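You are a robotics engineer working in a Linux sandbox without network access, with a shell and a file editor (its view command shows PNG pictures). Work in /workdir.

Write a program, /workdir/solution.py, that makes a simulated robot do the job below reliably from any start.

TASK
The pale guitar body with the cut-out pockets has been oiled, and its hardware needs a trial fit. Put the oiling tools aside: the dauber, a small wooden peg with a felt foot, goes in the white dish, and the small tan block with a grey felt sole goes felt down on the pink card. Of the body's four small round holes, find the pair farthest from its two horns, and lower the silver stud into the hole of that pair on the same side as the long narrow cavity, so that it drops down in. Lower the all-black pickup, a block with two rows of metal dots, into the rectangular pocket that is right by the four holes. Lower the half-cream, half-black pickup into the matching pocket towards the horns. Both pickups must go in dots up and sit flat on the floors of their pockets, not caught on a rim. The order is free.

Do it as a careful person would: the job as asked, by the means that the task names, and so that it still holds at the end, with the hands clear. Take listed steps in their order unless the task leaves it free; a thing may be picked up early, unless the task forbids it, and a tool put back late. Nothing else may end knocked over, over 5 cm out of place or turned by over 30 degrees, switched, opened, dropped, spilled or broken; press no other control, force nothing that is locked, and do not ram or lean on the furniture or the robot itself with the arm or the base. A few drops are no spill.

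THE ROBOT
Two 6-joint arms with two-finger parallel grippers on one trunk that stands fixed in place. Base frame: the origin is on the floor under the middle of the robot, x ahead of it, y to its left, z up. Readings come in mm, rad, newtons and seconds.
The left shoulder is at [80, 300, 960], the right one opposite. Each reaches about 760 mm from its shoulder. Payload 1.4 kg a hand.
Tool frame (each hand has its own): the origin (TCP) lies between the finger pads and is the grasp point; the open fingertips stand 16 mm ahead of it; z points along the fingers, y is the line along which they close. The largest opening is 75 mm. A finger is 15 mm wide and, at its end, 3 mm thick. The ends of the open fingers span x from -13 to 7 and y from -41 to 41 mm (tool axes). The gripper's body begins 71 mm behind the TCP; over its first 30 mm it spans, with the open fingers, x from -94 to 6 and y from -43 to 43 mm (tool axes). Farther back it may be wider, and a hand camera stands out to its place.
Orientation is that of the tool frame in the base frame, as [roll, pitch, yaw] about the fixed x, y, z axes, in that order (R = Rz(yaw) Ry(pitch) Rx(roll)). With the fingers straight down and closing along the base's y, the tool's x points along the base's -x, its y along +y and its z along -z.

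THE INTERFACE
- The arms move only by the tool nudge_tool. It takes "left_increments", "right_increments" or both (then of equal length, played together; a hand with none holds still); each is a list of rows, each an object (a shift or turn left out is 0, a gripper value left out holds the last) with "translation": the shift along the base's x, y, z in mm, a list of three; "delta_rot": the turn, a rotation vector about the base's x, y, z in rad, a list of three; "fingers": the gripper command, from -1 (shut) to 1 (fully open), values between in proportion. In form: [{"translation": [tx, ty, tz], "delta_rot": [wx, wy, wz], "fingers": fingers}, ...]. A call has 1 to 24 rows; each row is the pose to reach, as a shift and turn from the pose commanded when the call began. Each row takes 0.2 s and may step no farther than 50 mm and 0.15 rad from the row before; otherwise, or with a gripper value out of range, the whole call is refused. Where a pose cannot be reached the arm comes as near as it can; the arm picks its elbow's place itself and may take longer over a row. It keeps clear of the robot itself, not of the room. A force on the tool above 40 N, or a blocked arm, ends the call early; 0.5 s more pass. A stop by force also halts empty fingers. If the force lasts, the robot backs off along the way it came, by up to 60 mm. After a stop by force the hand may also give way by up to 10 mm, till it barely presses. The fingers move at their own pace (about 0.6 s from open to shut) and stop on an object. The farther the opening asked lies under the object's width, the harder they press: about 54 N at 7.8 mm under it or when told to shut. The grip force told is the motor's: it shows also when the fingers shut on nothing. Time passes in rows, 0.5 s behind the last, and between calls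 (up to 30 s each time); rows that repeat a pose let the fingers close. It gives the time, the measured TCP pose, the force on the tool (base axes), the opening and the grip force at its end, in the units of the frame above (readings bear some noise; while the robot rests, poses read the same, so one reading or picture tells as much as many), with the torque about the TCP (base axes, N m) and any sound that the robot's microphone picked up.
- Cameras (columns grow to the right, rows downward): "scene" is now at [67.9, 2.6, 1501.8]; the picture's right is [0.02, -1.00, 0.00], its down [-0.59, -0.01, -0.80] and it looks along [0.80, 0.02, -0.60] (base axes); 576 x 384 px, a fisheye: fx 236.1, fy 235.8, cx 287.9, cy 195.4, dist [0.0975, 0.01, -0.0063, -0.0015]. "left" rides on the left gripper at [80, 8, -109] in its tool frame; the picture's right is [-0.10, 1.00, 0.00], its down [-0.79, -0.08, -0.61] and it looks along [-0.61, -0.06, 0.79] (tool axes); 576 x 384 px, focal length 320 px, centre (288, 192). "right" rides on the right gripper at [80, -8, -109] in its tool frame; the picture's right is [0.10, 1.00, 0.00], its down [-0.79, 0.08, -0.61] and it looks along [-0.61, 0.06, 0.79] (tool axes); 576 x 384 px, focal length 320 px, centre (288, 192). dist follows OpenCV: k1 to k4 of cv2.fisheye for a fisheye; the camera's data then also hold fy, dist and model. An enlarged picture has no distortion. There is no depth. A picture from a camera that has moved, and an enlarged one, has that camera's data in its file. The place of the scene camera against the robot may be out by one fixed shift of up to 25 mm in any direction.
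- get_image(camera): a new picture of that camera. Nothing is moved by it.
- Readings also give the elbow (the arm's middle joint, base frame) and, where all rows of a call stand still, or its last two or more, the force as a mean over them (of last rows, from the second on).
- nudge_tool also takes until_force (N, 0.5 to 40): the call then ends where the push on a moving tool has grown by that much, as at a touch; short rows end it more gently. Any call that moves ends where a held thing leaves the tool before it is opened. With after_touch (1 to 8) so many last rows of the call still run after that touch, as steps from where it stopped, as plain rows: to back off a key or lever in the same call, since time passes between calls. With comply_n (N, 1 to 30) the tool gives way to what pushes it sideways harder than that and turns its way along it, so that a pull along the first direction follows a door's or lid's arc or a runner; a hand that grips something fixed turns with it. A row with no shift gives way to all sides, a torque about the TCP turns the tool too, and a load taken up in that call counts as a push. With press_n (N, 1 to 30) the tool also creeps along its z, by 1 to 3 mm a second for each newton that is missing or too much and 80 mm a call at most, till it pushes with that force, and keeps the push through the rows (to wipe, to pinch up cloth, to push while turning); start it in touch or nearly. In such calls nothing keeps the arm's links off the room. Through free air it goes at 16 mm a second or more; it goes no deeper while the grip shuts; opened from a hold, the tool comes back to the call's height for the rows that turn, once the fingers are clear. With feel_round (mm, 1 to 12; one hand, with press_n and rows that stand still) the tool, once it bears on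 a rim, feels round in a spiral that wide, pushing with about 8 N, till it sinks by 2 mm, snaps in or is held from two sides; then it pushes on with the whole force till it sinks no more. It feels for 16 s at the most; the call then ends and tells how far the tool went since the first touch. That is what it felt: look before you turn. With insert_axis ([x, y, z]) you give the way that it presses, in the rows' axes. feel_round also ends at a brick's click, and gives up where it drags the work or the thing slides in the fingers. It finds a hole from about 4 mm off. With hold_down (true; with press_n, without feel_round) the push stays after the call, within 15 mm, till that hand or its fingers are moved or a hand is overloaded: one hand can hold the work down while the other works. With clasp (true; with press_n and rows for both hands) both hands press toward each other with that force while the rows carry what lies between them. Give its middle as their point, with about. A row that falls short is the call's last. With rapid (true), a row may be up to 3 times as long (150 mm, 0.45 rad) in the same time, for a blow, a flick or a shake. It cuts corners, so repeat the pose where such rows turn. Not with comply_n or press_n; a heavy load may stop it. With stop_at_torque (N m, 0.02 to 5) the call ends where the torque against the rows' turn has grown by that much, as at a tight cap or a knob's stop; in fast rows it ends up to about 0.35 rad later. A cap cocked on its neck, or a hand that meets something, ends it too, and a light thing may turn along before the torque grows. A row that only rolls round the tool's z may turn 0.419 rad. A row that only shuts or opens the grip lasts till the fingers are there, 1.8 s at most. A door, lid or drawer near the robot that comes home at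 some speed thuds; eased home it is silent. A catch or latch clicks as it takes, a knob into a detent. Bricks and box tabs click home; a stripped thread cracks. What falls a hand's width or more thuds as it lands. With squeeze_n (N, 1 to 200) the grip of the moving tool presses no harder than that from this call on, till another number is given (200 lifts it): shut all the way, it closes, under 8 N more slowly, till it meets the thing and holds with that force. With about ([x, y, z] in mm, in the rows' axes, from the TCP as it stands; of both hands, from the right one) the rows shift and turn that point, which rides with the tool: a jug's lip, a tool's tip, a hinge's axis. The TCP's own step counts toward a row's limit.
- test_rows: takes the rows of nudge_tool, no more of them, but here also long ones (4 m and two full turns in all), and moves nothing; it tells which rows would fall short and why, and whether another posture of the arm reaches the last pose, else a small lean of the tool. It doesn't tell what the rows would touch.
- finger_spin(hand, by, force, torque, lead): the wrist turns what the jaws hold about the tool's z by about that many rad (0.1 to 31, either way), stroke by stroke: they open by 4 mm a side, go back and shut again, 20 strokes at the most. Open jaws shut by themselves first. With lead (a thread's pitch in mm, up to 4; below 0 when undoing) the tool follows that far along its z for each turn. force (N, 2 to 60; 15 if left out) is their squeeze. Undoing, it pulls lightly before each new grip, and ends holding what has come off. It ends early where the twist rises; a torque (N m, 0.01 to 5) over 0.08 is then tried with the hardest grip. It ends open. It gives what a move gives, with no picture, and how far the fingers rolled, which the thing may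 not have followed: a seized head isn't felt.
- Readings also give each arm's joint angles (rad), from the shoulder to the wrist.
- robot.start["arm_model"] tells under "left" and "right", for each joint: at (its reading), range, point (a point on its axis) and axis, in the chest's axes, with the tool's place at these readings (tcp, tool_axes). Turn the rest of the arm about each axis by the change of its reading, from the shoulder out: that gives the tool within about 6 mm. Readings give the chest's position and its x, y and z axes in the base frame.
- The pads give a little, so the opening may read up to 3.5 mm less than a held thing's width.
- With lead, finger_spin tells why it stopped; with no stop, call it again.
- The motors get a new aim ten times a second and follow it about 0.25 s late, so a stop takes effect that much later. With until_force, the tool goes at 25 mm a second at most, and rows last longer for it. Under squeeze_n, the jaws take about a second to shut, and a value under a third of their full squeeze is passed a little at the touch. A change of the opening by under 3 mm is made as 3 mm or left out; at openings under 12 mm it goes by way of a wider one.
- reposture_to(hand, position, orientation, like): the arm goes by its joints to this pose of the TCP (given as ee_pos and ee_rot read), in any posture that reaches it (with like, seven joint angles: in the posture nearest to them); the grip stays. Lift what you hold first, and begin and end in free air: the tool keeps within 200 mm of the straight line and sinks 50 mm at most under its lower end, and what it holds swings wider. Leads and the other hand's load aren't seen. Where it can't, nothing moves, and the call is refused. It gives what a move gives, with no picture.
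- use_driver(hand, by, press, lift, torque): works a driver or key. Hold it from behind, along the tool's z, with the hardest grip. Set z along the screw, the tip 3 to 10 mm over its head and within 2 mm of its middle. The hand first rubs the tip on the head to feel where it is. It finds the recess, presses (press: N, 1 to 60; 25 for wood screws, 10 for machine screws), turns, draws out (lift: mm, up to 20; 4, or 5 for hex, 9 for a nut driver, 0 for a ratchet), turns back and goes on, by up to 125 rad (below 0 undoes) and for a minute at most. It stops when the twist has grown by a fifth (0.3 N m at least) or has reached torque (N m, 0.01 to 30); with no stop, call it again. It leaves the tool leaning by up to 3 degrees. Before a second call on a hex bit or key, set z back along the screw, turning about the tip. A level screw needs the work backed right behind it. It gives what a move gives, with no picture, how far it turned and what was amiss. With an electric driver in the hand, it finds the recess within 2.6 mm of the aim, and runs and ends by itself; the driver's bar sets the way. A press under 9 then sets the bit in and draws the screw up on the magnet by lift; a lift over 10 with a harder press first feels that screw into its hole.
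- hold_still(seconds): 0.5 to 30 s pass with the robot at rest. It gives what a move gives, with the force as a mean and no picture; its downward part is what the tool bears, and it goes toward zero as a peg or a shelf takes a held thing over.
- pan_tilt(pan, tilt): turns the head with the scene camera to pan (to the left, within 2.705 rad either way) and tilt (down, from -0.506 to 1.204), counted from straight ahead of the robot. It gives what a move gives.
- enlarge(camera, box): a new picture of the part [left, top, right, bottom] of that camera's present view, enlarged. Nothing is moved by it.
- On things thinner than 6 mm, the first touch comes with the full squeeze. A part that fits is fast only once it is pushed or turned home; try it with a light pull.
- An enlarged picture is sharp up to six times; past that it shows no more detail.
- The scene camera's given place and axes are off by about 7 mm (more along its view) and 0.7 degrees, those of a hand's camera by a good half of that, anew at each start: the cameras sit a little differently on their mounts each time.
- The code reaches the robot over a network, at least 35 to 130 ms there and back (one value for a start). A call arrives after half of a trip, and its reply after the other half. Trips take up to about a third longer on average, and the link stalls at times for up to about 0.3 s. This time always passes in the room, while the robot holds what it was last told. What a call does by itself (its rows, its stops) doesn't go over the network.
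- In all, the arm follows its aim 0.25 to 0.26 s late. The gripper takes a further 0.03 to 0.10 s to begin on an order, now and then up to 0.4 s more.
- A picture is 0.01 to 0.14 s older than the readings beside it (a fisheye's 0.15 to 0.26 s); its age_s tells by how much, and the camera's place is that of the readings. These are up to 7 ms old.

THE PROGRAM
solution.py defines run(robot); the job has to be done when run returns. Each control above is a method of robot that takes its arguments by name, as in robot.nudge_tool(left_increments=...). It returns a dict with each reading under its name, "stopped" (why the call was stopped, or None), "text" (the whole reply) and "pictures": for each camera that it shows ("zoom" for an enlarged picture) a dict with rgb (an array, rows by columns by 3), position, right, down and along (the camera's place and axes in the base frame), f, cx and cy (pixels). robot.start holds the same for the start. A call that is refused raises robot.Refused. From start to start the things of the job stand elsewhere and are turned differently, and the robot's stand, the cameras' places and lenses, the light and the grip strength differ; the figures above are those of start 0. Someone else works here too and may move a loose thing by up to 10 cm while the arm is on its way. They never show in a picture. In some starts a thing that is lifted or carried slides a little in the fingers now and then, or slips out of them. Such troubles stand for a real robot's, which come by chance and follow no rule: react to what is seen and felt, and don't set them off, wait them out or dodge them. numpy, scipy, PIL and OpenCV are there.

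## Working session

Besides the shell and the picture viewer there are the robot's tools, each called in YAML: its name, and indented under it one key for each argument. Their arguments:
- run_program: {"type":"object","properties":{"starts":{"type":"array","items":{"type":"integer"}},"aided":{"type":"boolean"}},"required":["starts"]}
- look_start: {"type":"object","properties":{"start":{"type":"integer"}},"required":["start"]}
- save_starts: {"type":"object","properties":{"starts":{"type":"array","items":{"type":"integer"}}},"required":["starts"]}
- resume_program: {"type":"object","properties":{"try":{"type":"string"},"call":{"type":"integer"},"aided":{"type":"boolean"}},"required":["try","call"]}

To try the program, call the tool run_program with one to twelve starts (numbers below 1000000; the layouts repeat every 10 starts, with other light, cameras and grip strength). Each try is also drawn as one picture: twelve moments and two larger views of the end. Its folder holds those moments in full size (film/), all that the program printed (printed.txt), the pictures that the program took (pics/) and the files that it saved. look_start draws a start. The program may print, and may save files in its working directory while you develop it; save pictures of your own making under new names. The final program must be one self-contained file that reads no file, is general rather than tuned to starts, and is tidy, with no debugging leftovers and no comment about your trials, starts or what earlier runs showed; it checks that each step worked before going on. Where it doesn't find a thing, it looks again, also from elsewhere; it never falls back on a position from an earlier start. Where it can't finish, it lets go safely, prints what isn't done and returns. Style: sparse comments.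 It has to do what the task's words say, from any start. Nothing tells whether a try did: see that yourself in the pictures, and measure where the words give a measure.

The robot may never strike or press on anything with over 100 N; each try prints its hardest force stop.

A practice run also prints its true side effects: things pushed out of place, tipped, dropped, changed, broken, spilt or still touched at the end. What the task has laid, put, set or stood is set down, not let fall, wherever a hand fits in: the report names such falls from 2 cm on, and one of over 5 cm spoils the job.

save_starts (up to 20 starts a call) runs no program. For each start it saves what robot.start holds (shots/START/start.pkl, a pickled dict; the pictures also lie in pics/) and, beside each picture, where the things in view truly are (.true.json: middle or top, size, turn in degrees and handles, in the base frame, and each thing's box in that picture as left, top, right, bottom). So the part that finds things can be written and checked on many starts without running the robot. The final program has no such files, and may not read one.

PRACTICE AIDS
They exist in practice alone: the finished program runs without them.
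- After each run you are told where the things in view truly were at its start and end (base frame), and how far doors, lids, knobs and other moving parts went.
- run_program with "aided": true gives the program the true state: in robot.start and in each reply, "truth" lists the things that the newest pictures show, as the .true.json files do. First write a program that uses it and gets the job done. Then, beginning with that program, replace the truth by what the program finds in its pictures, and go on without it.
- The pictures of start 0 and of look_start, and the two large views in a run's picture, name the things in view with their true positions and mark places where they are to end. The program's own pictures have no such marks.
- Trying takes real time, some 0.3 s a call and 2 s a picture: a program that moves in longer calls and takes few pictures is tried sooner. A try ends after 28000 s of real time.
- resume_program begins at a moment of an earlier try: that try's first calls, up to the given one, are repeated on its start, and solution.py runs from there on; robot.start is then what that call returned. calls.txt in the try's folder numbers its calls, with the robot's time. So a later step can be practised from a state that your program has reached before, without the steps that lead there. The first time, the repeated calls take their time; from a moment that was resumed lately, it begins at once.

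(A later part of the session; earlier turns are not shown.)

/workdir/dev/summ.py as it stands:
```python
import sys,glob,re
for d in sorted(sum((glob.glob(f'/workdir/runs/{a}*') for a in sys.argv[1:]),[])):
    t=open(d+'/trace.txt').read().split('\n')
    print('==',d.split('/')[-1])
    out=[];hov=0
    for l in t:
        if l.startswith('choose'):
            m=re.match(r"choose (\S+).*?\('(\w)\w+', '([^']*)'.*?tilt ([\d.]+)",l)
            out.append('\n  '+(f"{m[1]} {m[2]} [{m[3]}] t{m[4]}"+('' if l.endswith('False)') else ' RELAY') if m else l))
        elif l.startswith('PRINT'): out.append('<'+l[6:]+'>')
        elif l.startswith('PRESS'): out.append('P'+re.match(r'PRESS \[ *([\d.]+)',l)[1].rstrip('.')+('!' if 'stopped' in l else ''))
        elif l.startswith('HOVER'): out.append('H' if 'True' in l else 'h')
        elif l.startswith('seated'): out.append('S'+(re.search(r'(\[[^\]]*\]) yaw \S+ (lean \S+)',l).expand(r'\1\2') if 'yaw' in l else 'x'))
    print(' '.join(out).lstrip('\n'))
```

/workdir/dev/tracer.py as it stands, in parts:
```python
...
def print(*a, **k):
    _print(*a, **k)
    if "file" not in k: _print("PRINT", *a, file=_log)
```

run_program:
  starts: [30,31,32,33,34,35]

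```text
start 30: the program ran to its end; ended at 498 s after 411 calls; force stops 0; side effects: none; picture: runs/037_start30/film.png
truly, at the start (base frame, mm): bridge stud middle [600.0, -250.0, 918.0], turned -90.0 degrees; lower tailpiece hole top [572.0, 28.0, 916.0], turned -15.0 degrees; felt oil dauber middle [614.0, -163.0, 943.0], turned -90.0 degrees; white oil dish middle [670.0, -356.0, 918.0], turned 178.0 degrees; felt waxing block middle [580.0, 140.0, 958.0], turned -90.0 degrees; build card middle [491.0, 444.0, 901.0], turned -108.0 degrees; black pickup middle [562.0, 267.0, 910.0], turned 22.0 degrees; bridge pickup pocket top [613.0, -55.0, 924.0], turned -90.0 degrees; cream striped pickup middle [510.0, -270.0, 910.0], turned -90.0 degrees; neck pickup pocket top [614.0, -153.0, 924.0], turned -90.0 degrees; tool drawer middle [650.0, 370.0, 740.0], slid to 0.0 (shut 0.0, open 360.0); hardware drawer middle [650.0, -410.0, 740.0], slid to 0.0 (shut 0.0, open 360.0); drilled stud holder middle [755.0, -400.0, 911.0], turned -108.0 degrees; guitar body middle [619.0, -56.0, 921.0], turned -90.0 degrees; clamp drawer middle [650.0, -20.0, 740.0], slid to 0.0 (shut 0.0, open 360.0)
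truly, at the end (base frame, mm): bridge stud middle [572.0, 28.0, 934.0], turned -62.0 degrees; lower tailpiece hole top [572.0, 28.0, 916.0], turned -15.0 degrees; felt oil dauber middle [673.0, -356.0, 936.0], turned -109.0 degrees; white oil dish middle [670.0, -356.0, 918.0], turned 178.0 degrees; felt waxing block middle [492.0, 444.0, 918.0], turned -108.0 degrees; build card middle [492.0, 443.0, 901.0], turned -108.0 degrees; black pickup middle [615.0, -56.0, 934.0], turned -89.0 degrees; bridge pickup pocket top [613.0, -55.0, 924.0], turned -90.0 degrees; cream striped pickup middle [618.0, -154.0, 934.0], turned -90.0 degrees; neck pickup pocket top [614.0, -153.0, 924.0], turned -90.0 degrees
truly, parts that move: tool drawer slides from 0 (shut) to 360 (open) mm: 0 at the start, 0 to 0 on the way, 0 at the end; hardware drawer slides from 0 (shut) to 360 (open) mm: 0 at the start, 0 to 0 on the way, 0 at the end; clamp drawer slides from 0 (shut) to 360 (open) mm: 0 at the start, 0 to 0 on the way, 0 at the end; maple board middle fret slides from 0 (shut) to 2 (open) mm: 0 at the start, 0 to 0 on the way, 0 at the end; rosewood board middle fret slides from 0 (shut) to 2 (open) mm: 0 at the start, 0 to 0 on the way, 0 at the end; bench scale tare button slides from 0 (shut) to 2 (open) mm: -0 at the start, -0 to -0 on the way, -0 at the end
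the black pickup does not lie in the fingers as it should
Everything is in place.

start 31: the program ran to its end; ended at 399 s after 346 calls; force stops 0; side effects: none; picture: runs/037_start31/film.png
truly, at the start (base frame, mm): lower tailpiece hole top [522.0, 28.0, 916.0], turned -15.0 degrees; felt oil dauber middle [564.0, -163.0, 943.0], turned -90.0 degrees; felt waxing block middle [530.0, 140.0, 958.0], turned -90.0 degrees; build card middle [460.0, 447.0, 901.0], turned 138.0 degrees; black pickup middle [567.0, 328.0, 910.0], turned -121.0 degrees; bridge pickup pocket top [563.0, -55.0, 924.0], turned -90.0 degrees; cream striped pickup middle [460.0, -270.0, 910.0], turned -90.0 degrees; neck pickup pocket top [564.0, -153.0, 924.0], turned -90.0 degrees; tool drawer middle [600.0, 370.0, 740.0], slid to 0.0 (shut 0.0, open 360.0); hardware drawer middle [600.0, -410.0, 740.0], slid to 0.0 (shut 0.0, open 360.0); guitar body middle [569.0, -56.0, 921.0], turned -90.0 degrees; drilled stud holder middle [705.0, -400.0, 911.0], turned -108.0 degrees; clamp drawer middle [600.0, -20.0, 740.0], slid to 0.0 (shut 0.0, open 360.0)
truly, at the end (base frame, mm): bridge stud middle [522.0, 28.0, 934.0], turned -60.0 degrees; lower tailpiece hole top [522.0, 28.0, 916.0], turned -15.0 degrees; felt oil dauber middle [503.0, -419.0, 936.0], turned -120.0 degrees; white oil dish middle [501.0, -419.0, 918.0], turned 48.0 degrees; felt waxing block middle [459.0, 445.0, 918.0], turned -42.0 degrees; build card middle [460.0, 447.0, 901.0], turned 138.0 degrees; black pickup middle [564.0, -55.0, 934.0], turned 91.0 degrees; bridge pickup pocket top [563.0, -55.0, 924.0], turned -90.0 degrees; cream striped pickup middle [566.0, -153.0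, 934.0], turned -89.0 degrees; neck pickup pocket top [564.0, -153.0, 924.0], turned -90.0 degrees
truly, parts that move: tool drawer slides from 0 (shut) to 360 (open) mm: 0 at the start, 0 to 0 on the way, 0 at the end; hardware drawer slides from 0 (shut) to 360 (open) mm: 0 at the start, 0 to 0 on the way, 0 at the end; clamp drawer slides from 0 (shut) to 360 (open) mm: 0 at the start, 0 to 0 on the way, 0 at the end; maple board middle fret slides from 0 (shut) to 2 (open) mm: 0 at the start, 0 to 0 on the way, 0 at the end; rosewood board middle fret slides from 0 (shut) to 2 (open) mm: 0 at the start, 0 to 0 on the way, 0 at the end; bench scale tare button slides from 0 (shut) to 2 (open) mm: -0 at the start, -0 to -0 on the way, -0 at the end
Everything is in place.

start 32: the program ran to its end; ended at 507 s after 373 calls; force stops 0; side effects: guitar body was pushed out of place; picture: runs/037_start32/film.png
truly, at the start (base frame, mm): lower tailpiece hole top [522.0, 28.0, 916.0], turned -15.0 degrees; felt oil dauber middle [564.0, -163.0, 943.0], turned -90.0 degrees; felt waxing block middle [530.0, 140.0, 958.0], turned -90.0 degrees; black pickup middle [474.0, 311.0, 910.0], turned -49.0 degrees; bridge pickup pocket top [563.0, -55.0, 924.0], turned -90.0 degrees; cream striped pickup middle [460.0, -270.0, 910.0], turned -90.0 degrees; neck pickup pocket top [564.0, -153.0, 924.0], turned -90.0 degrees; tool drawer middle [600.0, 370.0, 740.0], slid to 0.0 (shut 0.0, open 360.0); hardware drawer middle [600.0, -410.0, 740.0], slid to 0.0 (shut 0.0, open 360.0); guitar body middle [569.0, -56.0, 921.0], turned -90.0 degrees; drilled stud holder middle [705.0, -400.0, 911.0], turned -108.0 degrees; clamp drawer middle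 [600.0, -20.0, 740.0], slid to 0.0 (shut 0.0, open 360.0)
truly, at the end (base frame, mm): bridge stud middle [476.0, 58.0, 934.0], turned -60.0 degrees; lower tailpiece hole top [475.0, 58.0, 916.0], turned -18.0 degrees; felt oil dauber middle [541.0, -420.0, 936.0], turned -118.0 degrees; white oil dish middle [538.0, -420.0, 918.0], turned -34.0 degrees; felt waxing block middle [543.0, 434.0, 918.0], turned -59.0 degrees; build card middle [542.0, 436.0, 901.0], turned -59.0 degrees; black pickup middle [516.0, -24.0, 934.0], turned -90.0 degrees; bridge pickup pocket top [513.0, -27.0, 924.0], turned -92.0 degrees; cream striped pickup middle [513.0, -124.0, 934.0], turned -91.0 degrees; neck pickup pocket top [510.0, -124.0, 924.0], turned -92.0 degrees; wooden mallet middle [712.0, 505.0, 930.0], turned 88.0 degrees
truly, parts that move: tool drawer slides from 0 (shut) to 360 (open) mm: 0 at the start, 0 to 0 on the way, 0 at the end; hardware drawer slides from 0 (shut) to 360 (open) mm: 0 at the start, 0 to 0 on the way, 0 at the end; clamp drawer slides from 0 (shut) to 360 (open) mm: 0 at the start, 0 to 0 on the way, 0 at the end; maple board middle fret slides from 0 (shut) to 2 (open) mm: 0 at the start, 0 to 0 on the way, 0 at the end; rosewood board middle fret slides from 0 (shut) to 2 (open) mm: 0 at the start, 0 to 0 on the way, 0 at the end; bench scale tare button slides from 0 (shut) to 2 (open) mm: -0 at the start, -0 to -0 on the way, -0 at the end
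Everything is in place.

start 33: the program ran to its end; ended at 503 s after 410 calls; force stops 0; side effects: none; picture: runs/037_start33/film.png
truly, at the start (base frame, mm): lower tailpiece hole top [572.0, 78.0, 916.0], turned -15.0 degrees; felt oil dauber middle [614.0, -113.0, 943.0], turned -90.0 degrees; white oil dish middle [636.0, -332.0, 918.0], turned 49.0 degrees; felt waxing block middle [580.0, 190.0, 958.0], turned -90.0 degrees; build card middle [488.0, 367.0, 901.0], turned -72.0 degrees; bridge pickup pocket top [613.0, -5.0, 924.0], turned -90.0 degrees; cream striped pickup middle [510.0, -220.0, 910.0], turned -90.0 degrees; neck pickup pocket top [614.0, -103.0, 924.0], turned -90.0 degrees; hardware drawer middle [650.0, -360.0, 740.0], slid to 0.0 (shut 0.0, open 360.0); tool drawer middle [650.0, 420.0, 740.0], slid to 0.0 (shut 0.0, open 360.0); guitar body middle [619.0, -6.0, 921.0], turned -90.0 degrees; drilled stud holder middle [755.0, -350.0, 911.0], turned -108.0 degrees; clamp drawer middle [650.0, 30.0, 740.0], slid to 0.0 (shut 0.0, open 360.0)
truly, at the end (base frame, mm): bridge stud middle [572.0, 78.0, 934.0], turned -63.0 degrees; lower tailpiece hole top [572.0, 78.0, 916.0], turned -15.0 degrees; felt oil dauber middle [639.0, -332.0, 936.0], turned -111.0 degrees; white oil dish middle [636.0, -332.0, 918.0], turned 49.0 degrees; felt waxing block middle [490.0, 368.0, 918.0], turned -72.0 degrees; build card middle [489.0, 367.0, 901.0], turned -72.0 degrees; black pickup middle [613.0, -4.0, 934.0], turned 93.0 degrees; bridge pickup pocket top [613.0, -5.0, 924.0], turned -90.0 degrees; cream striped pickup middle [616.0, -106.0, 934.0], turned -89.0 degrees; neck pickup pocket top [614.0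, -103.0, 924.0], turned -90.0 degrees
truly, parts that move: hardware drawer slides from 0 (shut) to 360 (open) mm: 0 at the start, 0 to 0 on the way, 0 at the end; tool drawer slides from 0 (shut) to 360 (open) mm: 0 at the start, 0 to 0 on the way, 0 at the end; clamp drawer slides from 0 (shut) to 360 (open) mm: 0 at the start, 0 to 0 on the way, 0 at the end; maple board middle fret slides from 0 (shut) to 2 (open) mm: 0 at the start, 0 to 0 on the way, 0 at the end; rosewood board middle fret slides from 0 (shut) to 2 (open) mm: 0 at the start, 0 to 0 on the way, 0 at the end; bench scale tare button slides from 0 (shut) to 2 (open) mm: -0 at the start, -0 to -0 on the way, -0 at the end
Everything is in place.

start 34: the program ran to its end; ended at 417 s after 337 calls; force stops 0; side effects: none; picture: runs/037_start34/film.png
truly, at the start (base frame, mm): lower tailpiece hole top [572.0, 78.0, 916.0], turned -15.0 degrees; felt oil dauber middle [614.0, -113.0, 943.0], turned -90.0 degrees; felt waxing block middle [580.0, 190.0, 958.0], turned -90.0 degrees; build card middle [502.0, 415.0, 901.0], turned 172.0 degrees; black pickup middle [593.0, 260.0, 910.0], turned 95.0 degrees; bridge pickup pocket top [613.0, -5.0, 924.0], turned -90.0 degrees; cream striped pickup middle [510.0, -220.0, 910.0], turned -90.0 degrees; neck pickup pocket top [614.0, -103.0, 924.0], turned -90.0 degrees; hardware drawer middle [650.0, -360.0, 740.0], slid to 0.0 (shut 0.0, open 360.0); tool drawer middle [650.0, 420.0, 740.0], slid to 0.0 (shut 0.0, open 360.0); guitar body middle [619.0, -6.0, 921.0], turned -90.0 degrees; drilled stud holder middle [755.0, -350.0, 911.0], turned -108.0 degrees; clamp drawer middle [650.0, 30.0, 740.0], slid to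 0.0 (shut 0.0, open 360.0)
truly, at the end (base frame, mm): bridge stud middle [572.0, 78.0, 934.0], turned -64.0 degrees; lower tailpiece hole top [572.0, 78.0, 916.0], turned -15.0 degrees; felt oil dauber middle [603.0, -398.0, 936.0], turned -119.0 degrees; white oil dish middle [599.0, -400.0, 918.0], turned 128.0 degrees; felt waxing block middle [503.0, 415.0, 918.0], turned -8.0 degrees; build card middle [502.0, 415.0, 901.0], turned 172.0 degrees; black pickup middle [611.0, -4.0, 934.0], turned 91.0 degrees; bridge pickup pocket top [613.0, -5.0, 924.0], turned -90.0 degrees; cream striped pickup middle [617.0, -105.0, 934.0], turned -89.0 degrees; neck pickup pocket top [614.0, -103.0, 924.0], turned -90.0 degrees
truly, parts that move: hardware drawer slides from 0 (shut) to 360 (open) mm: 0 at the start, 0 to 0 on the way, 0 at the end; tool drawer slides from 0 (shut) to 360 (open) mm: 0 at the start, 0 to 0 on the way, 0 at the end; clamp drawer slides from 0 (shut) to 360 (open) mm: 0 at the start, 0 to 0 on the way, 0 at the end; maple board middle fret slides from 0 (shut) to 2 (open) mm: 0 at the start, 0 to 0 on the way, 0 at the end; bench scale tare button slides from 0 (shut) to 2 (open) mm: -0 at the start, -0 to -0 on the way, -0 at the end
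Everything is in place.

start 35: the program ran to its end; ended at 627 s after 544 calls; force stops 0; side effects: none; picture: runs/037_start35/film.png
truly, at the start (base frame, mm): bridge stud middle [550.0, -250.0, 918.0], turned -90.0 degrees; lower tailpiece hole top [522.0, 28.0, 916.0], turned -15.0 degrees; felt oil dauber middle [564.0, -163.0, 943.0], turned -90.0 degrees; felt waxing block middle [530.0, 140.0, 958.0], turned -90.0 degrees; build card middle [439.0, 428.0, 901.0], turned 177.0 degrees; black pickup middle [468.0, 315.0, 910.0], turned 127.0 degrees; bridge pickup pocket top [563.0, -55.0, 924.0], turned -90.0 degrees; cream striped pickup middle [460.0, -270.0, 910.0], turned -90.0 degrees; neck pickup pocket top [564.0, -153.0, 924.0], turned -90.0 degrees; tool drawer middle [600.0, 370.0, 740.0], slid to 0.0 (shut 0.0, open 360.0); hardware drawer middle [600.0, -410.0, 740.0], slid to 0.0 (shut 0.0, open 360.0); guitar body middle [569.0, -56.0, 921.0], turned -90.0 degrees; drilled stud holder middle [705.0, -400.0, 911.0], turned -108.0 degrees; clamp drawer middle [600.0, -20.0, 740.0], slid to 0.0 (shut 0.0, open 360.0)
truly, at the end (base frame, mm): bridge stud middle [522.0, 28.0, 934.0], turned -61.0 degrees; lower tailpiece hole top [522.0, 28.0, 916.0], turned -15.0 degrees; felt oil dauber middle [593.0, -431.0, 936.0], turned -117.0 degrees; white oil dish middle [591.0, -431.0, 918.0], turned -79.0 degrees; felt waxing block middle [436.0, 426.0, 918.0], turned -2.0 degrees; build card middle [439.0, 428.0, 901.0], turned 177.0 degrees; black pickup middle [564.0, -53.0, 934.0], turned 91.0 degrees; bridge pickup pocket top [563.0, -55.0, 924.0], turned -90.0 degrees; cream striped pickup middle [566.0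, -155.0, 934.0], turned -89.0 degrees; neck pickup pocket top [564.0, -153.0, 924.0], turned -90.0 degrees
truly, parts that move: tool drawer slides from 0 (shut) to 360 (open) mm: 0 at the start, 0 to 0 on the way, 0 at the end; hardware drawer slides from 0 (shut) to 360 (open) mm: 0 at the start, 0 to 0 on the way, 0 at the end; clamp drawer slides from 0 (shut) to 360 (open) mm: 0 at the start, 0 to 0 on the way, 0 at the end; maple board middle fret slides from 0 (shut) to 2 (open) mm: 0 at the start, 0 to 0 on the way, 0 at the end; bench scale tare button slides from 0 (shut) to 2 (open) mm: -0 at the start, -0 to -0 on the way, -0 at the end
the black pickup is not where it was
the black pickup is not where it was
the black pickup is not where it was
the guitar body is not where it was
the guitar body is not where it was
the guitar body is not where it was
the guitar body is not where it was
Everything is in place.
```

```bash
cd /workdir/dev; python3 summ.py 037; grep -n -E "survey|choose|PRINT" ../runs/037_start32/trace.txt | cut -c1-200
```

```text
== 037_start30
  dauber r [0.2 0.2] t47.5 
  felt l [0.1 0.2] t37.5 
  cream r [0.1 0.1] t42.5 H S[ -3.8 -96.8 -16.6]lean 0.6 
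  black l [0.6 0.6] t40.0 RELAY 
  black r [0.4 0.3] t50.0 h <the black pickup does not lie in the fingers as it should> 
  black r [0.4 0.3] t50.0 H S[ -5.3  -0.1 -16.1]lean 1.2 
  stud r [0.2 0.2] t50.0 H P8 P11! 
  stud l [0.1 0.0] t42.5 P10 P12 P12 P13 P13 P14! S[-46.2  85.3 -25.3]lean 0.1 <Everything is in place.>
== 037_start31
  dauber r [0.0 0.0] t30.0 
  felt l [0.0 0.1] t30.0 
  cream r [0.0 0.0] t30.0 H S[ -6.3 -96.4 -16.4]lean 0.7 
  black l [0.9 0.6] t40.0 RELAY 
  black r [0.2 0.1] t40.0 H S[ -4.7   1.6 -17.8]lean 0.7 
  stud r [0.1 0.1] t40.0 H P8 P11 
  stud l [0.0 0.0] t37.5 P10 P12 P12 P13 S[-47.5  85.  -24.8]lean 0.6 <Everything is in place.>
== 037_start32
  dauber r [0.0 0.0] t30.0 
  felt l [0.0 0.0] t30.0 
  cream r [0.0 0.0] t30.0 H S[ -5.3 -97.2 -16.5]lean 0.8 
  black l [0.5 0.8] t52.5 H S[ -7.7   2.1 -16.8]lean 0.4 
  stud r [0.0 0.0] t37.5 H P8 H P8 H P8 H P8 
  stud l [0.0 0.0] t30.0 P10 P12 S[-46.9  84.5 -25. ]lean 1.2 <Everything is in place.>
== 037_start33
  dauber r [0.1 0.1] t45.0 
  felt l [0.0 0.0] t32.5 
  cream r [0.1 0.3] t45.0 H S[ -5.8 -98.7 -17.1]lean 1.2 
  black l [0.6 0.7] t52.5 H Sx 
  stud r [0.4 0.7] t55.0 H P8 H P8 P11! 
  stud l [0.0 0.0] t37.5 P10 P12 P12 P13 P13 P14 S[-46.   85.1 -11.8]lean 2.0 
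  stud l [0.0 0.0] t37.5 P10 P12 P12 P13 S[-46.9  85.5 -24.9]lean 0.5 <Everything is in place.>
== 037_start34
  dauber r [0.1 0.1] t42.5 
  felt l [0.0 0.6] t37.5 
  cream r [0.1 0.1] t42.5 H S[ -4.7 -98.6 -16.4]lean 0.8 
  black l [0.9 1.7] t55.0 H Sx 
  stud r [0.3 0.3] t52.5 H P8 H P8 P11! 
  stud l [0.1 0.0] t42.5 P10 P12 P12 S[-46.3  85.  -25.6]lean 0.0 <Everything is in place.>
== 037_start35
  dauber r [0.0 0.0] t35.0 
  felt l [0.0 0.6] t32.5 
  cream r [0.0 0.0] t30.0 H S[ -5.3 -98.3 -16.5]lean 0.7 
  black l [0.9 0.6] t37.5 RELAY <the black pickup is not where it was> 
  black l [0.9 0.6] t37.5 RELAY <the black pickup is not where it was> 
  black l [0.9 0.6] t37.5 RELAY <the black pickup is not where it was> 
  black l [1.3 3.0] t55.0 h <the guitar body is not where it was> 
  black l [1.3 2.9] t55.0 h <the guitar body is not where it was> 
  black l [1.3 2.9] t55.0 h <the guitar body is not where it was> 
  black l [1.3 2.9] t55.0 h <the guitar body is not where it was> 
  black l [1.3 2.9] t55.0 H S[ -7.5   4.9 -15.7]lean 1.6 
  stud r [0.1 0.1] t40.0 H P8 P11 
  stud l [0.1 0.0] t40.0 P10 P12 S[-47.3  84.7 -25. ]lean 0.4 <Everything is in place.>
5:survey #1 share 0.98 hits 1274 moved(cam) [ -2.9  -1.6 -29.7] [ 0.4 -0.3 -0.8] [587.5 -59.9 942. ] 
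25:choose dauber ('right', '0.0 0.0', '[ -11.5 -107.2   27.3] head 13.7 tilt 30.0 roll 0.0', '[ -40.2 -361.7   19.8] head -14.7 tilt 30.0 roll 0.0', False)
57:survey #18 share 1.00 hits 1286 moved(cam) [ 0. -0.  0.] [0. 0. 0.] [587.5 -59.9 942. ] 
65:choose felt block ('left', '0.0 0.0', '[-40.4 197.6  28.3] head -0.8 tilt 30.0 roll 0.0', '[-24.4 491.5 -11.7] head 30.3 tilt 30.0 roll 0.0', False)
98:survey #33 share 1.00 hits 1313 moved(cam) [0. 0. 0.] [-0. -0. -0.] [587.6 -59.9 942. ] 
107:choose cream and black pickup ('right', '0.0 0.0', '[-116.3 -212.2  -17.2] head -0.6 tilt 30.0 roll 0.0', '[ -9.  -97.2  18.8] head 0.4 tilt 30.0 roll 0.0', False)
154:survey #60 share 1.00 hits 1314 moved(cam) [0. 0. 0.] [ 0. -0. -0.] [587.6 -59.9 942. ] 
162:choose black pickup ('left', '0.5 0.8', '[-95.1 365.3 -19.4] head 40.8 tilt 52.5 roll 0.0', '[-11.9   1.2  16.6] head 0.5 tilt 52.5 roll 0.0', False)
206:survey #84 share 1.00 hits 1352 moved(cam) [-0.2 -1.4  1.4] [0.  1.  1.1] [537.9 -31.8 942. ] 
216:choose stud ('right', '0.0 0.0', '[  30.8 -221.5   -4.2] head 6.7 tilt 37.5 roll -0.0', '[-51.1  80.8  37.8] head 40.7 tilt 37.5 roll 0.0', False)
338:survey #146 share 1.00 hits 1312 moved(cam) [-0.  0.  0.] [0. 0. 0.] [538.  -31.8 942. ] 
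346:choose stud ('left', '0.0 0.0', '[-49.9  87.7  39.7] head -28.0 tilt 30.0 roll -0.0', None, False)
375:survey #164 share 1.00 hits 1312 moved(cam) [0. 0. 0.] [0. 0. 0.] [538.  -31.8 942. ] 
383:PRINT Everything is in place.
```

```bash
cd /workdir/dev; sed -n 162,216p ../runs/037_start32/trace.txt | cut -c1-210
```

```text
choose black pickup ('left', '0.5 0.8', '[-95.1 365.3 -19.4] head 40.8 tilt 52.5 roll 0.0', '[-11.9   1.2  16.6] head 0.5 tilt 52.5 roll 0.0', False)
    send l 21 t 199.7 miss [-0.9 -2.7 -3. ] gap 52.0 F [3.5, -1.0, 2.4] room 0.61 [-115.8  347.6   32.7] head 41.0 tilt 52.2 roll 0.3  
  guitar False #68 share 0.00 hits 0 moved(cam) [0. 0. 0.] [0. 0. 0.] tool [-115.8  347.6   32.7] head 41.0 tilt 52.2 roll 0.3
  thing black pickup #69 share 0.95 hits 680 moved(cam) [ 1.  -0.7 -1.8] [ 1.  -0.2 -0.2] [-91.3 370.1 -42. ] yaw 40.6 lean 0.0 True 
    send l 4 t 201.9 miss [ 0.4  1.9 -0.1] gap 52.0 F [-0.6, -1.8, 2.3] room 0.65 [-106.1  356.6    8.5] head 40.5 tilt 52.4 roll 0.1  
    send l 4 t 203.5 miss [ 0.1  1.3 -0.2] gap 52.0 F [0.4, -1.1, 0.9] room 0.66 [-104.4  359.9    3.6] head 40.5 tilt 52.3 roll 0.2  
  thing black pickup #70 share 0.96 hits 461 moved(cam) [ 1.  -0.4 -0.6] [ 0.2 -0.2 -0.3] [-91.7 370.4 -42. ] yaw 40.4 lean 0.0 True 
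    send l 4 t 205.3 miss [ 0.1 -0.7 -0.5] gap 52.0 F [-0.6, -1.0, 2.3] room 0.67 [-98.  364.3 -15.9] head 40.3 tilt 52.8 roll -0.0  
  thing black pickup #71 share 0.58 hits 313 moved(cam) [-0.2 -2.2 -0.3] [ 0.  -1.8 -0. ] [-91.8 370.5 -42. ] yaw 38.6 lean 0.0 True 
    send l 4 t 207.1 miss [-0.4  0.1 -1.8] gap 52.0 F [1.2, -1.1, 1.6] room 0.69 [-97.5 366.2 -20.1] head 39.3 tilt 52.5 roll 0.3  
    send l 2 t 208.3 miss [ 0.3 -0.2 -0.5] gap 33.5 F [-1.3, -1.6, 1.3] room 0.70 [-97.2 366.  -20.7] head 39.1 tilt 52.2 roll 0.1  
take ok
    send l 4 t 210.1 miss [-4.   0.9 -6.6] gap 33.5 F [1.3, -0.5, -4.5] room 0.70 [-101.5  367.    29. ] head 39.1 tilt 51.0 roll 1.2  
    send l 4 t 211.6 miss [ 0.2 -2.   0.8] gap 33.5 F [2.7, -1.1, -1.9] room 0.70 [-97.9 366.3  34.9] head 38.9 tilt 51.9 roll 0.4  
    send l 21 t 216.7 miss [-1.   0.9 -5.2] gap 33.5 F [-10.2, 10.6, -5.1] room 0.37 [-22.2   1.9  34.7] head 1.0 tilt 51.7 roll -0.4  
  held #72 share 0.89 hits 232 moved(cam) [-0.2  3.3 -0.1] [-0.6  0.8 -0.4] [-15.5   1.3  16. ] yaw 1.1 lean 1.1 pad in thing [-0.4  0.4 15.5] 
  guitar True #73 share 0.63 hits 362 moved(cam) [-2.3  3.8 -3.1] [ 0.1  0.3 -1.1] tool [-19.2   3.8  31.1] head 0.7 tilt 51.8 roll 0.6
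LOOK black  along -7.01 across 2.09 over 12.43 rot [-0.1  0.   0.2] elev 8 slide [-2.4 -0.3 -2.2 -0.3 -0.6 -0.8]
    send l 4 t 218.7 miss [ 0.6 -0.3 -0.6] gap 33.5 F [-7.2, 7.4, -4.1] room 0.34 [-14.8  -0.7  24.1] head 0.4 tilt 51.8 roll 0.4  
  held #74 share 0.87 hits 227 moved(cam) [-0.3  3.3 -0.2] [-0.6  0.7 -0.4] [-8.1 -1.1  5.4] yaw 0.3 lean 0.3 pad in thing [-0.3  0.4 15.5] 
  guitar True #75 share 0.86 hits 412 moved(cam) [ 0.1 -0.1 -0.4] [ 0.1  0.1 -0.2] tool [-14.5  -0.8  24.2] head 0.3 tilt 51.9 roll 0.6
LOOK black  along -2.30 across -2.59 over 5.52 rot [-0.1 -0.1 -0.3] elev 8 slide [-2.4 -0.4 -2.3 -0.3 -0.6 -0.7]
    send l 4 t 220.8 miss [-0.4  0.9 -2.3] gap 33.5 F [-2.2, 1.8, -2.8] room 0.36 [-13.1   2.1  19.9] head 0.3 tilt 51.6 roll 1.0  
  held #76 share 0.86 hits 224 moved(cam) [-0.3  3.3 -0.2] [-0.6  0.7 -0.4] [-6.5  1.9  1.3] yaw 0.2 lean 0.3 pad in thing [-0.2  0.4 15.5] 
  guitar True #77 share 0.88 hits 392 moved(cam) [ 0.   0.3 -0. ] [-0.   0.  -0.1] tool [-13.    2.1  19.7] head 0.3 tilt 51.6 roll 1.0
LOOK black  along -1.07 across 0.52 over 1.01 rot [ 0.3  0.3 -0.3] elev 8 slide [-2.3 -0.4 -2.4 -0.2 -0.6 -0.7]
    send l 4 t 223.0 miss [ 0.5  0.9 -0.3] gap 33.5 F [-6.1, 6.0, -3.5] room 0.34 [-11.7   2.5  21. ] head 0.2 tilt 51.4 roll 1.0  
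  held #78 share 0.86 hits 227 moved(cam) [-0.3  3.3 -0.2] [-0.6  0.7 -0.4] [-5.2  2.3  2.3] yaw 0.1 lean 0.5 pad in thing [-0.3  0.4 15.5] 
  guitar True #79 share 0.87 hits 382 moved(cam) [-0.  -0.6 -0.2] [ 0. -0. -0.] tool [-11.5   2.5  21.5] head 0.2 tilt 51.4 roll 1.0
LOOK black  along 0.38 across 0.95 over 2.77 rot [ 0.3  0.4 -0.3] elev 8 slide [-2.4 -0.4 -2.4 -0.3 -0.6 -0.7]
HOVER True 
    send l 4 t 225.2 miss [ 0.6 -0.7 -2.2] gap 33.5 F [3.8, -4.0, 1.0] room 0.37 [-11.    1.8  12. ] head 0.2 tilt 51.4 roll 1.0  
  held #80 share 0.87 hits 207 moved(cam) [-0.   3.4 -0.5] [-0.5  0.3 -0.3] [-4.8  1.8 -6.6] yaw -0.3 lean 0.7 pad in thing [ 0.   0.2 15.5] 
  guitar True #81 share 0.79 hits 345 moved(cam) [ 0.2  0.4 -0.2] [-0.2  0.1 -0.1] tool [-10.9   1.6  11.7] head 0.1 tilt 51.2 roll 1.1
LOOK black  along 0.70 across 0.36 over -6.99 rot [ 0.5  0.7 -0.9] elev 8 slide [-2.2 -0.1 -2.6 -0.  -0.6 -0.4]
insert_pickup ok
    send l 2 t 231.7 miss [-0.2 -0.5  0.1] gap 34.6 F [1.3, -2.1, 0.4] room 0.37 [-11.1   1.1  11.8] head 0.1 tilt 51.3 roll 1.0  
    send l 4 t 233.2 miss [  4.4  -1.9 -22.5] gap 34.6 F [0.8, 3.2, -10.5] room 0.35 [-16.9   1.9  14.3] head 0.4 tilt 49.9 roll 1.0  
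  guitar True #82 share 0.83 hits 475 moved(cam) [-0.1  1.3 -1.1] [-0.3  0.1 -0.1] tool [-15.8   2.   13.1] head 0.3 tilt 49.6 roll 1.1
seated black pickup #83 share 0.83 hits 475 moved(cam) [-0.1  1.3 -1.1] [-0.3  0.1 -0.1] [ -7.7   2.1 -16.8] yaw 0.2 lean 0.4
put ok
    send l 4 t 235.4 miss [-14.1   0.4 -46.9] gap 35.1 F [3.9, 1.5, -14.4] room 0.21 [-53.7   3.2  17.7] head 0.9 tilt 42.3 roll 2.9  
    send l 24 t 240.9 miss [ 7.9  1.2 75.2] gap 45.5 F [6.9, -0.6, 5.1] room 0.71 [-52.5 439.3 167.7] head 27.4 tilt 45.5 roll 0.6  
    send l 18 t 245.1 miss [-3.5 -4.2 15. ] gap 45.5 F [0.0, -3.6, -6.2] room 0.58 [-255.8  611.   239.1] head 46.2 tilt 41.5 roll -5.1  
survey #84 share 1.00 hits 1352 moved(cam) [-0.2 -1.4  1.4] [0.  1.  1.1] [537.9 -31.8 942. ] 
inspect dauber #85 share 0.93 hits 100 moved(cam) [ 0. -0.  0.] [-0.  0. -0.] [  31.3 -391.1  -38.5] yaw -26.8 lean 0.0
inspect felt block #86 share 0.88 hits 149 moved(cam) [-0. -0.  0.] [-0.  -0.1 -0.1] [ 14.8 466.5 -42. ] yaw 122.2 lean 0.0
inspect cream and black pickup #87 share 0.10 hits 29 moved(cam) [ 1.   6.9 -6.6] [0.  0.7 0.7] [  39.4 -125.2  -16.5] yaw 1.7 lean 0.8
inspect cream and black pickup #88 share 0.91 hits 261 moved(cam) [ 0.1 -0.1  0.1] [0. 0. 0.] [ -3.7 -95.8 -18. ] yaw 0.3 lean 0.0
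inspect black pickup #89 share 0.06 hits 16 moved(cam) [-2.9 -1.1  1.1] [-0.  -0.7 -0.7] [ 44.1 -22.1 -16.8] yaw 3.4 lean 0.4
inspect black pickup #90 share 0.76 hits 240 moved(cam) [ 1.8 -0.5  0.5] [0.  0.9 1. ] [ -3.6   4.1 -18. ] yaw 1.4 lean 0.0
inspect stud #91 share 0.83 hits 67 moved(cam) [-0. -0.  0.] [-0.  0. -0.] [  36.2 -220.8  -42. ] yaw 1.5 lean 0.0
inspect white dish #92 share 0.90 hits 177 moved(cam) [ 0. -0.  0.] [-0. -0.  0.] [  28.6 -391.   -42.1] yaw 1.5 lean 0.0
inspect pink card #93 share 0.84 hits 226 moved(cam) [-0. -0.  0.] [-0. -0. -0.] [ 11.5 466.  -42. ] yaw 122.5 lean 0.0
choose stud ('right', '0.0 0.0', '[  30.8 -221.5   -4.2] head 6.7 tilt 37.5 roll -0.0', '[-51.1  80.8  37.8] head 40.7 tilt 37.5 roll 0.0', False)
```

View /workdir/runs/037_start32/film.png

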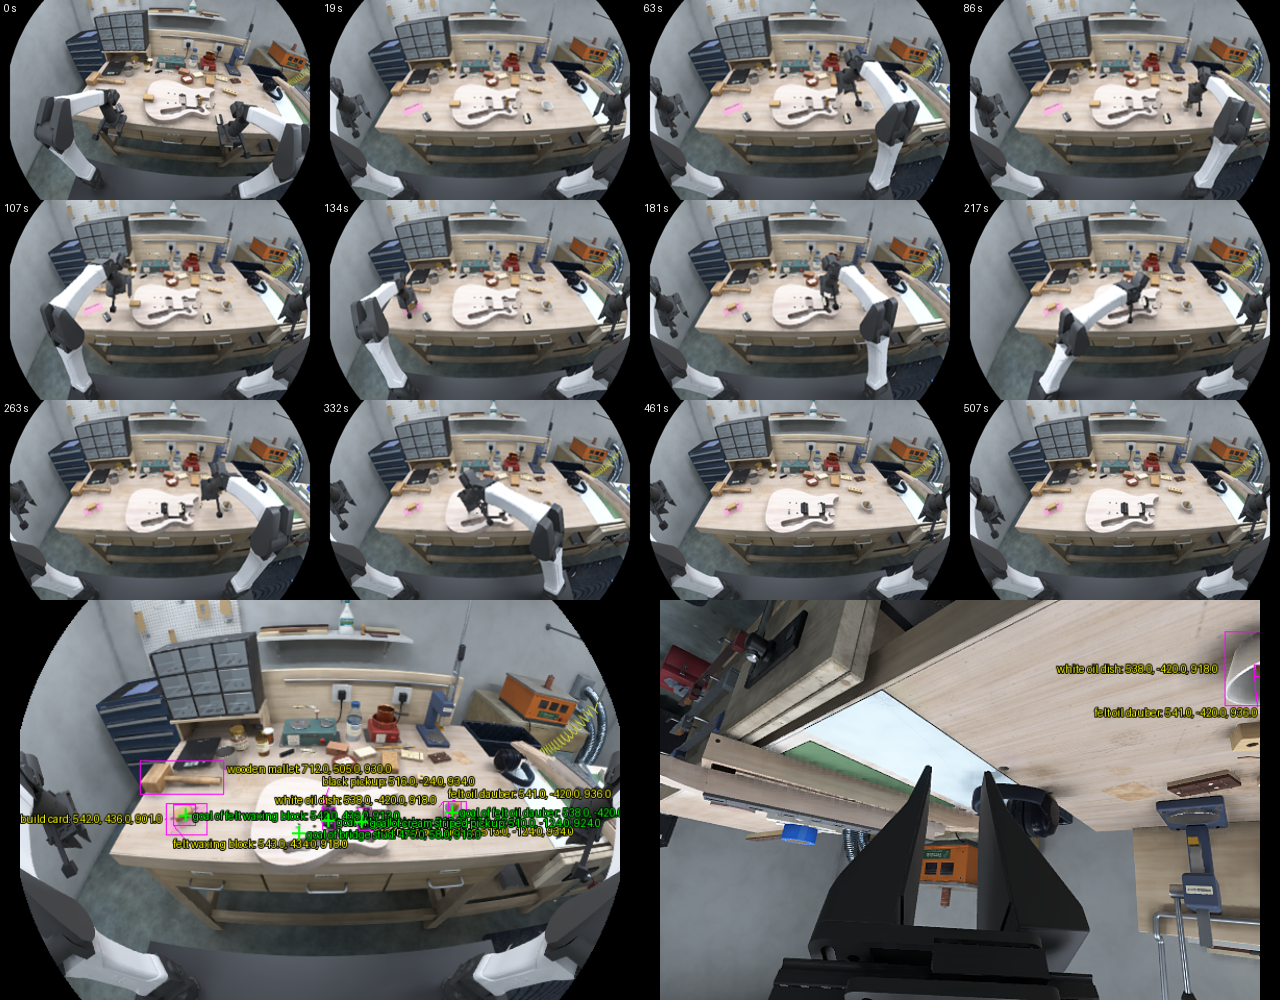

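```bash
cd /workdir/dev; grep -n -A12 "choose black" ../runs/037_start35/trace.txt | cut -c1-190 | sed -n '1,8p;40,62p'; cat mont.py; ls ../runs/037_start35 | grep fit | tr '\n' ' ' | cut -c1-1500
```

```text
170:choose black pickup ('left', '0.9 0.6', '[-99.5 377.5 -17.8] head -53.4 tilt 37.5 roll -0.0', '[-150.3  -55.3  -17.9] head -30.7 tilt 37.5 roll -0.0', '[-145.6  -58.1  -42. ] yaw 59.3 le
171-    send l 22 t 193.9 miss [ 1.2 -1.4 -1.6] gap 74.9 F [-0.9, 0.6, 0.0] room 0.84 [-110.3  394.1   35.5] head -53.2 tilt 37.4 roll -0.2  
172-  guitar False #73 share 0.30 hits 129 moved(cam) [-9.7 -7.3 -3. ] [ 0.8 -0.7 -0.6] tool [-110.3  394.1   35.5] head -53.2 tilt 37.4 roll -0.2
173-  thing black pickup #74 share 0.43 hits 305 moved(cam) [-10.3  -0.7  -0.3] [ 0.2 -0.6 -0.1] [-96.2 373.1 -42. ] yaw 36.6 lean 0.0 False 
174-take the black pickup is not where it was
175-PRINT the black pickup is not where it was
176-    send l 4 t 197.6 miss [-0.5  1.3 -3.3] gap 74.9 F [-7.2, -4.5, -3.7] room 0.82 [-121.4  408.2   82.2] head -53.5 tilt 37.2 roll -0.7  
177-    send l 22 t 202.6 miss [-0.8 -0.6  1.6] gap 74.9 F [0.1, -0.7, -3.7] room 0.93 [-264.4  625.2  164.3] head 48.9 tilt 39.5 roll -4.6  
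213-inspect cream and black pickup #98 share 0.95 hits 272 moved(cam) [ 0. -0. -0.] [-0.  0.  0.] [ -5.2 -98.1 -16.5] yaw 0.5 lean 0.7
214-inspect black pickup #99 share 0.77 hits 220 moved(cam) [ 0. -0. -0.] [-0. -0. -0.] [-96.2 373.2 -42. ] yaw 36.6 lean 0.0
--
218:choose black pickup ('left', '1.3 3.0', '[-112.7  360.9  -19.7] head 36.6 tilt 55.0 roll -0.0', '[-26.    1.1  16.3] head 0.5 tilt 55.0 roll -0.0', False)
219-    send l 19 t 249.0 miss [ 0.6 -2.4 -0. ] gap 52.1 F [3.0, -1.8, 2.6] room 0.61 [-133.9  344.2   35.4] head 36.4 tilt 55.0 roll -0.4  
220-  guitar False #103 share 0.00 hits 0 moved(cam) [0. 0. 0.] [0. 0. 0.] tool [-133.9  344.2   35.4] head 36.4 tilt 55.0 roll -0.4
221-  thing black pickup #104 share 0.93 hits 656 moved(cam) [ 2.4 -0.5  0.9] [-0.6 -0.3  0.8] [-96.4 374.4 -42. ] yaw 36.4 lean 0.0 True 
222-    send l 4 t 251.2 miss [0.1 1.3 1.1] gap 52.1 F [0.4, -1.1, 2.4] room 0.61 [-123.9  352.9   10.1] head 36.4 tilt 54.9 roll -0.2  
223-    send l 4 t 252.6 miss [-0.4 -0.1 -1.3] gap 52.1 F [-0.4, -1.7, 1.7] room 0.61 [-122.5  355.1    2.5] head 36.3 tilt 55.2 roll 0.0  
224-  thing black pickup #105 share 0.94 hits 457 moved(cam) [-1.2 -1.  -0. ] [-0.2 -0.   0.6] [-96.1 374.  -42. ] yaw 36.4 lean 0.0 True 
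225-    send l 4 t 254.3 miss [-0.3  1.4  0. ] gap 52.1 F [-1.2, -1.4, 1.4] room 0.62 [-114.4  362.   -15.6] head 36.6 tilt 55.3 roll -0.2  
226-  thing black pickup #106 share 0.79 hits 381 moved(cam) [-1.3 -0.6 -2.1] [-0.1  0.1  0.1] [-96.4 373.3 -42. ] yaw 36.5 lean 0.0 True 
227-    send l 4 t 256.1 miss [-0.9 -0.5 -0.7] gap 52.1 F [-2.7, 1.1, 0.5] room 0.62 [-114.   363.   -19.5] head 36.6 tilt 54.6 roll 0.2  
228-    send l 4 t 257.5 miss [ 0.8 -1.2  0.6] gap 52.1 F [-0.4, 1.9, 1.8] room 0.62 [-112.4  360.2  -19. ] head 36.5 tilt 55.2 roll -0.1  
229-    send l 4 t 258.9 miss [-1.4  2.  -1.6] gap 52.1 F [-1.4, 0.1, -0.2] room 0.62 [-114.1  360.9  -21.3] head 36.4 tilt 54.8 roll 0.4  
230-    send l 4 t 260.3 miss [ 1.3 -0.5 -0.6] gap 52.1 F [0.9, -1.7, -0.6] room 0.62 [-111.8  360.5  -20.5] head 36.3 tilt 54.9 roll -0.3  
--
268:choose black pickup ('left', '1.3 2.9', '[-114.2  361.7  -19.7] head 36.1 tilt 55.0 roll -0.0', '[-26.    1.1  16.3] head 0.5 tilt 55.0 roll -0.0', False)
269-    send l 19 t 303.9 miss [ 1.1 -1.5  1.6] gap 52.3 F [-1.1, 3.1, 1.2] room 0.58 [-134.9  346.    36.8] head 36.1 tilt 55.0 roll 0.4  
270-  guitar False #119 share 0.00 hits 0 moved(cam) [0. 0. 0.] [0. 0. 0.] tool [-134.9  346.    36.8] head 36.1 tilt 55.0 roll 0.4
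271-  thing black pickup #120 share 0.89 hits 621 moved(cam) [1.6 0.4 2.2] [-0.1 -0.2  0.1] [-96.7 375.7 -42. ] yaw 35.9 lean 0.0 True 
272-    send l 4 t 306.0 miss [-0.5  2.   0.4] gap 52.3 F [-0.5, -1.5, 1.0] room 0.60 [-125.3  355.1    9.5] head 36.1 tilt 55.2 roll 0.2  
273-    send l 4 t 307.4 miss [-0.1  0.3 -0.1] gap 52.3 F [0.8, -0.8, 1.8] room 0.61 [-122.8  357.2    3.6] head 36.2 tilt 55.1 roll -0.1  
import sys,cv2,numpy as np
def mont(files,out,cols=3,h=None):
    ims=[cv2.imread(f) if isinstance(f,str) else f for f in files]
    if h: ims=[cv2.resize(i,None,fx=h/i.shape[0],fy=h/i.shape[0],interpolation=cv2.INTER_AREA) for i in ims]
    H=max(i.shape[0] for i in ims);W=max(i.shape[1] for i in ims)
    rows=(len(ims)+cols-1)//cols
    M=np.zeros((rows*H,min(cols,len(ims))*W,3),np.uint8)
    for k,i in enumerate(ims):
        M[k//cols*H:k//cols*H+i.shape[0],k%cols*W:k%cols*W+i.shape[1]]=i
        if isinstance(files[k],str): cv2.putText(M,files[k].split('/')[-1][:-4],(k%cols*W+4,k//cols*H+14),0,0.45,(0,255,255),1)
    cv2.imwrite(out,M)
if __name__=='__main__':
    mont(sys.argv[3:],sys.argv[1],int(sys.argv[2]))
fit_001_survey.jpg fit_002_inspect.jpg fit_005_inspect.jpg fit_006_inspect.jpg fit_009_guitar.jpg fit_010_guitar.jpg fit_011_guitar.jpg fit_012_thing.jpg fit_013_thing.jpg fit_014_thing.jpg fit_015_held.jpg fit_016_guitar.jpg fit_017_thing.jpg fit_018_survey.jpg fit_022_inspect.jpg fit_026_guitar.jpg fit_027_thing.jpg fit_028_thing.jpg fit_029_thing.jpg fit_030_held.jpg fit_031_guitar.jpg fit_032_thing.jpg fit_033_survey.jpg fit_037_inspect.jpg fit_038_inspect.jpg fit_041_guitar.jpg fit_042_thing.jpg fit_043_thing.jpg fit_044_thing.jpg fit_045_held.jpg fit_046_guitar.jpg fit_047_held.jpg fit_048_guitar.jpg fit_049_held.jpg fit_050_guitar.jpg fit_051_held.jpg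 fit_052_guitar.jpg fit_053_held.jpg fit_054_guitar.jpg fit_055_held.jpg fit_056_guitar.jpg fit_057_held.jpg fit_058_guitar.jpg fit_059_held.jpg fit_060_guitar.jpg fit_061_held.jpg fit_062_guitar.jpg fit_063_guitar.jpg fit_064_seated.jpg fit_065_survey.jpg fit_069_inspect.jpg fit_070_inspect.jpg fit_073_guitar.jpg fit_074_thing.jpg fit_075_survey.jpg fit_079_inspect.jpg fit_083_guitar.jpg fit_084_thing.jpg fit_085_survey.jpg fit_089_inspect.jpg fit_093_guitar.jpg fit_094_thing.jpg fit_095_survey.jpg fit_099_inspect.jpg fit_100_inspect.jpg fit_103_guitar.jpg fit_104_thing.jpg fit_105_thing.jpg fit_106_thing.jpg fit_107_held.jpg fit_108_guitar.jpg fit_109_held.jpg fit_110_guitar.jpg fit_111_survey.jpg fit_115_inspect.jpg fit_119_guitar.jpg fit_120_thing.jpg fit_121_thing.jpg fit_122_thing.jpg fit_123_held.jpg fit_124_guitar.
```

```bash
cd /workdir/dev; sed -n 231,246p ../runs/037_start35/trace.txt | cut -c1-200; python3 - <<'EOF'
import cv2,numpy as np
from mont import mont
R='/workdir/runs/'
def r(p): 
    im=cv2.imread(R+p);return im
a=np.hstack([r('037_start35/fit_073_guitar.jpg'),r('037_start35/fit_074_thing.jpg')])
b=r('037_start35/fit_110_guitar.jpg')
c=np.hstack([r('037_start32/fit_071_thing.jpg'),r('037_start32/fit_070_thing.jpg')])
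print(a.shape,b.shape,c.shape)
cv2.imwrite('/workdir/m.png',np.vstack([a,b,c]))
EOF
```

```text
    send l 4 t 261.7 miss [-0.7 -0.7 -0.9] gap 52.1 F [1.1, -0.1, -1.8] room 0.62 [-113.4  361.4  -20.8] head 36.5 tilt 54.8 roll 0.1  
    send l 2 t 262.9 miss [-0.7  0.5  0.8] gap 33.4 F [0.2, 0.2, 0.4] room 0.62 [-114.1  361.9  -20.1] head 36.8 tilt 54.6 roll 0.3  
take ok
    send l 4 t 264.6 miss [-3.7  0.8 -3.6] gap 33.4 F [0.1, 0.1, -4.6] room 0.62 [-117.8  362.7   32. ] head 36.7 tilt 54.1 roll 1.1  
    send l 20 t 269.2 miss [-1.8  0.9 -3.2] gap 33.4 F [-0.8, 2.1, -0.3] room 0.21 [-36.1   2.8  35.8] head -0.1 tilt 54.1 roll -0.3  
  held #107 share 0.86 hits 244 moved(cam) [-0.2 -0.7  1.1] [ 0.2 -0.2 -1. ] [-14.4   2.3  13.7] yaw -0.4 lean 1.7 pad in thing [-15.4  -0.2  18.9] 
  guitar True #108 share 0.84 hits 442 moved(cam) [ 1.3 -2.1 -3.4] [ 0.2 -0.1  0.8] tool [-33.    1.7  37.8] head -0.1 tilt 54.3 roll -1.1
LOOK black  along -5.81 across -0.71 over 15.76 rot [-2.3  0.7 -0.9] elev 8 slide [-0.2  0.2  1.4  0.8  0.3 -0.7]
    send l 4 t 271.0 miss [ 0.6 -2.   0.9] gap 33.4 F [4.0, -4.1, 1.6] room 0.10 [-28.   -1.1  32.1] head 0.3 tilt 54.4 roll 0.1  
  held #109 share 0.91 hits 269 moved(cam) [ 0.1 -0.8  0.4] [ 0.3 -0.1  0.1] [-6.9 -0.8 10.1] yaw 0.2 lean 0.7 pad in thing [-14.8  -0.1  19. ] 
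  guitar False #110 share 0.10 hits 56 moved(cam) [0.2 1.  0.2] [-0.1  0.1 -0.1] tool [-28.   -1.1  32.1] head 0.3 tilt 54.4 roll 0.1
LOOK black  along -1.37 across -2.20 over 10.07 rot [ 0.1  0.7 -0.3] elev 8 slide [ 0.2  0.1  0.8 -0.   0.3  0.2]
HOVER None the guitar body is not where it was
insert_pickup the guitar body is not where it was
put the guitar body is not where it was
PRINT the guitar body is not where it was
(384, 1152, 3) (384, 1152, 3) (384, 1152, 3)
```

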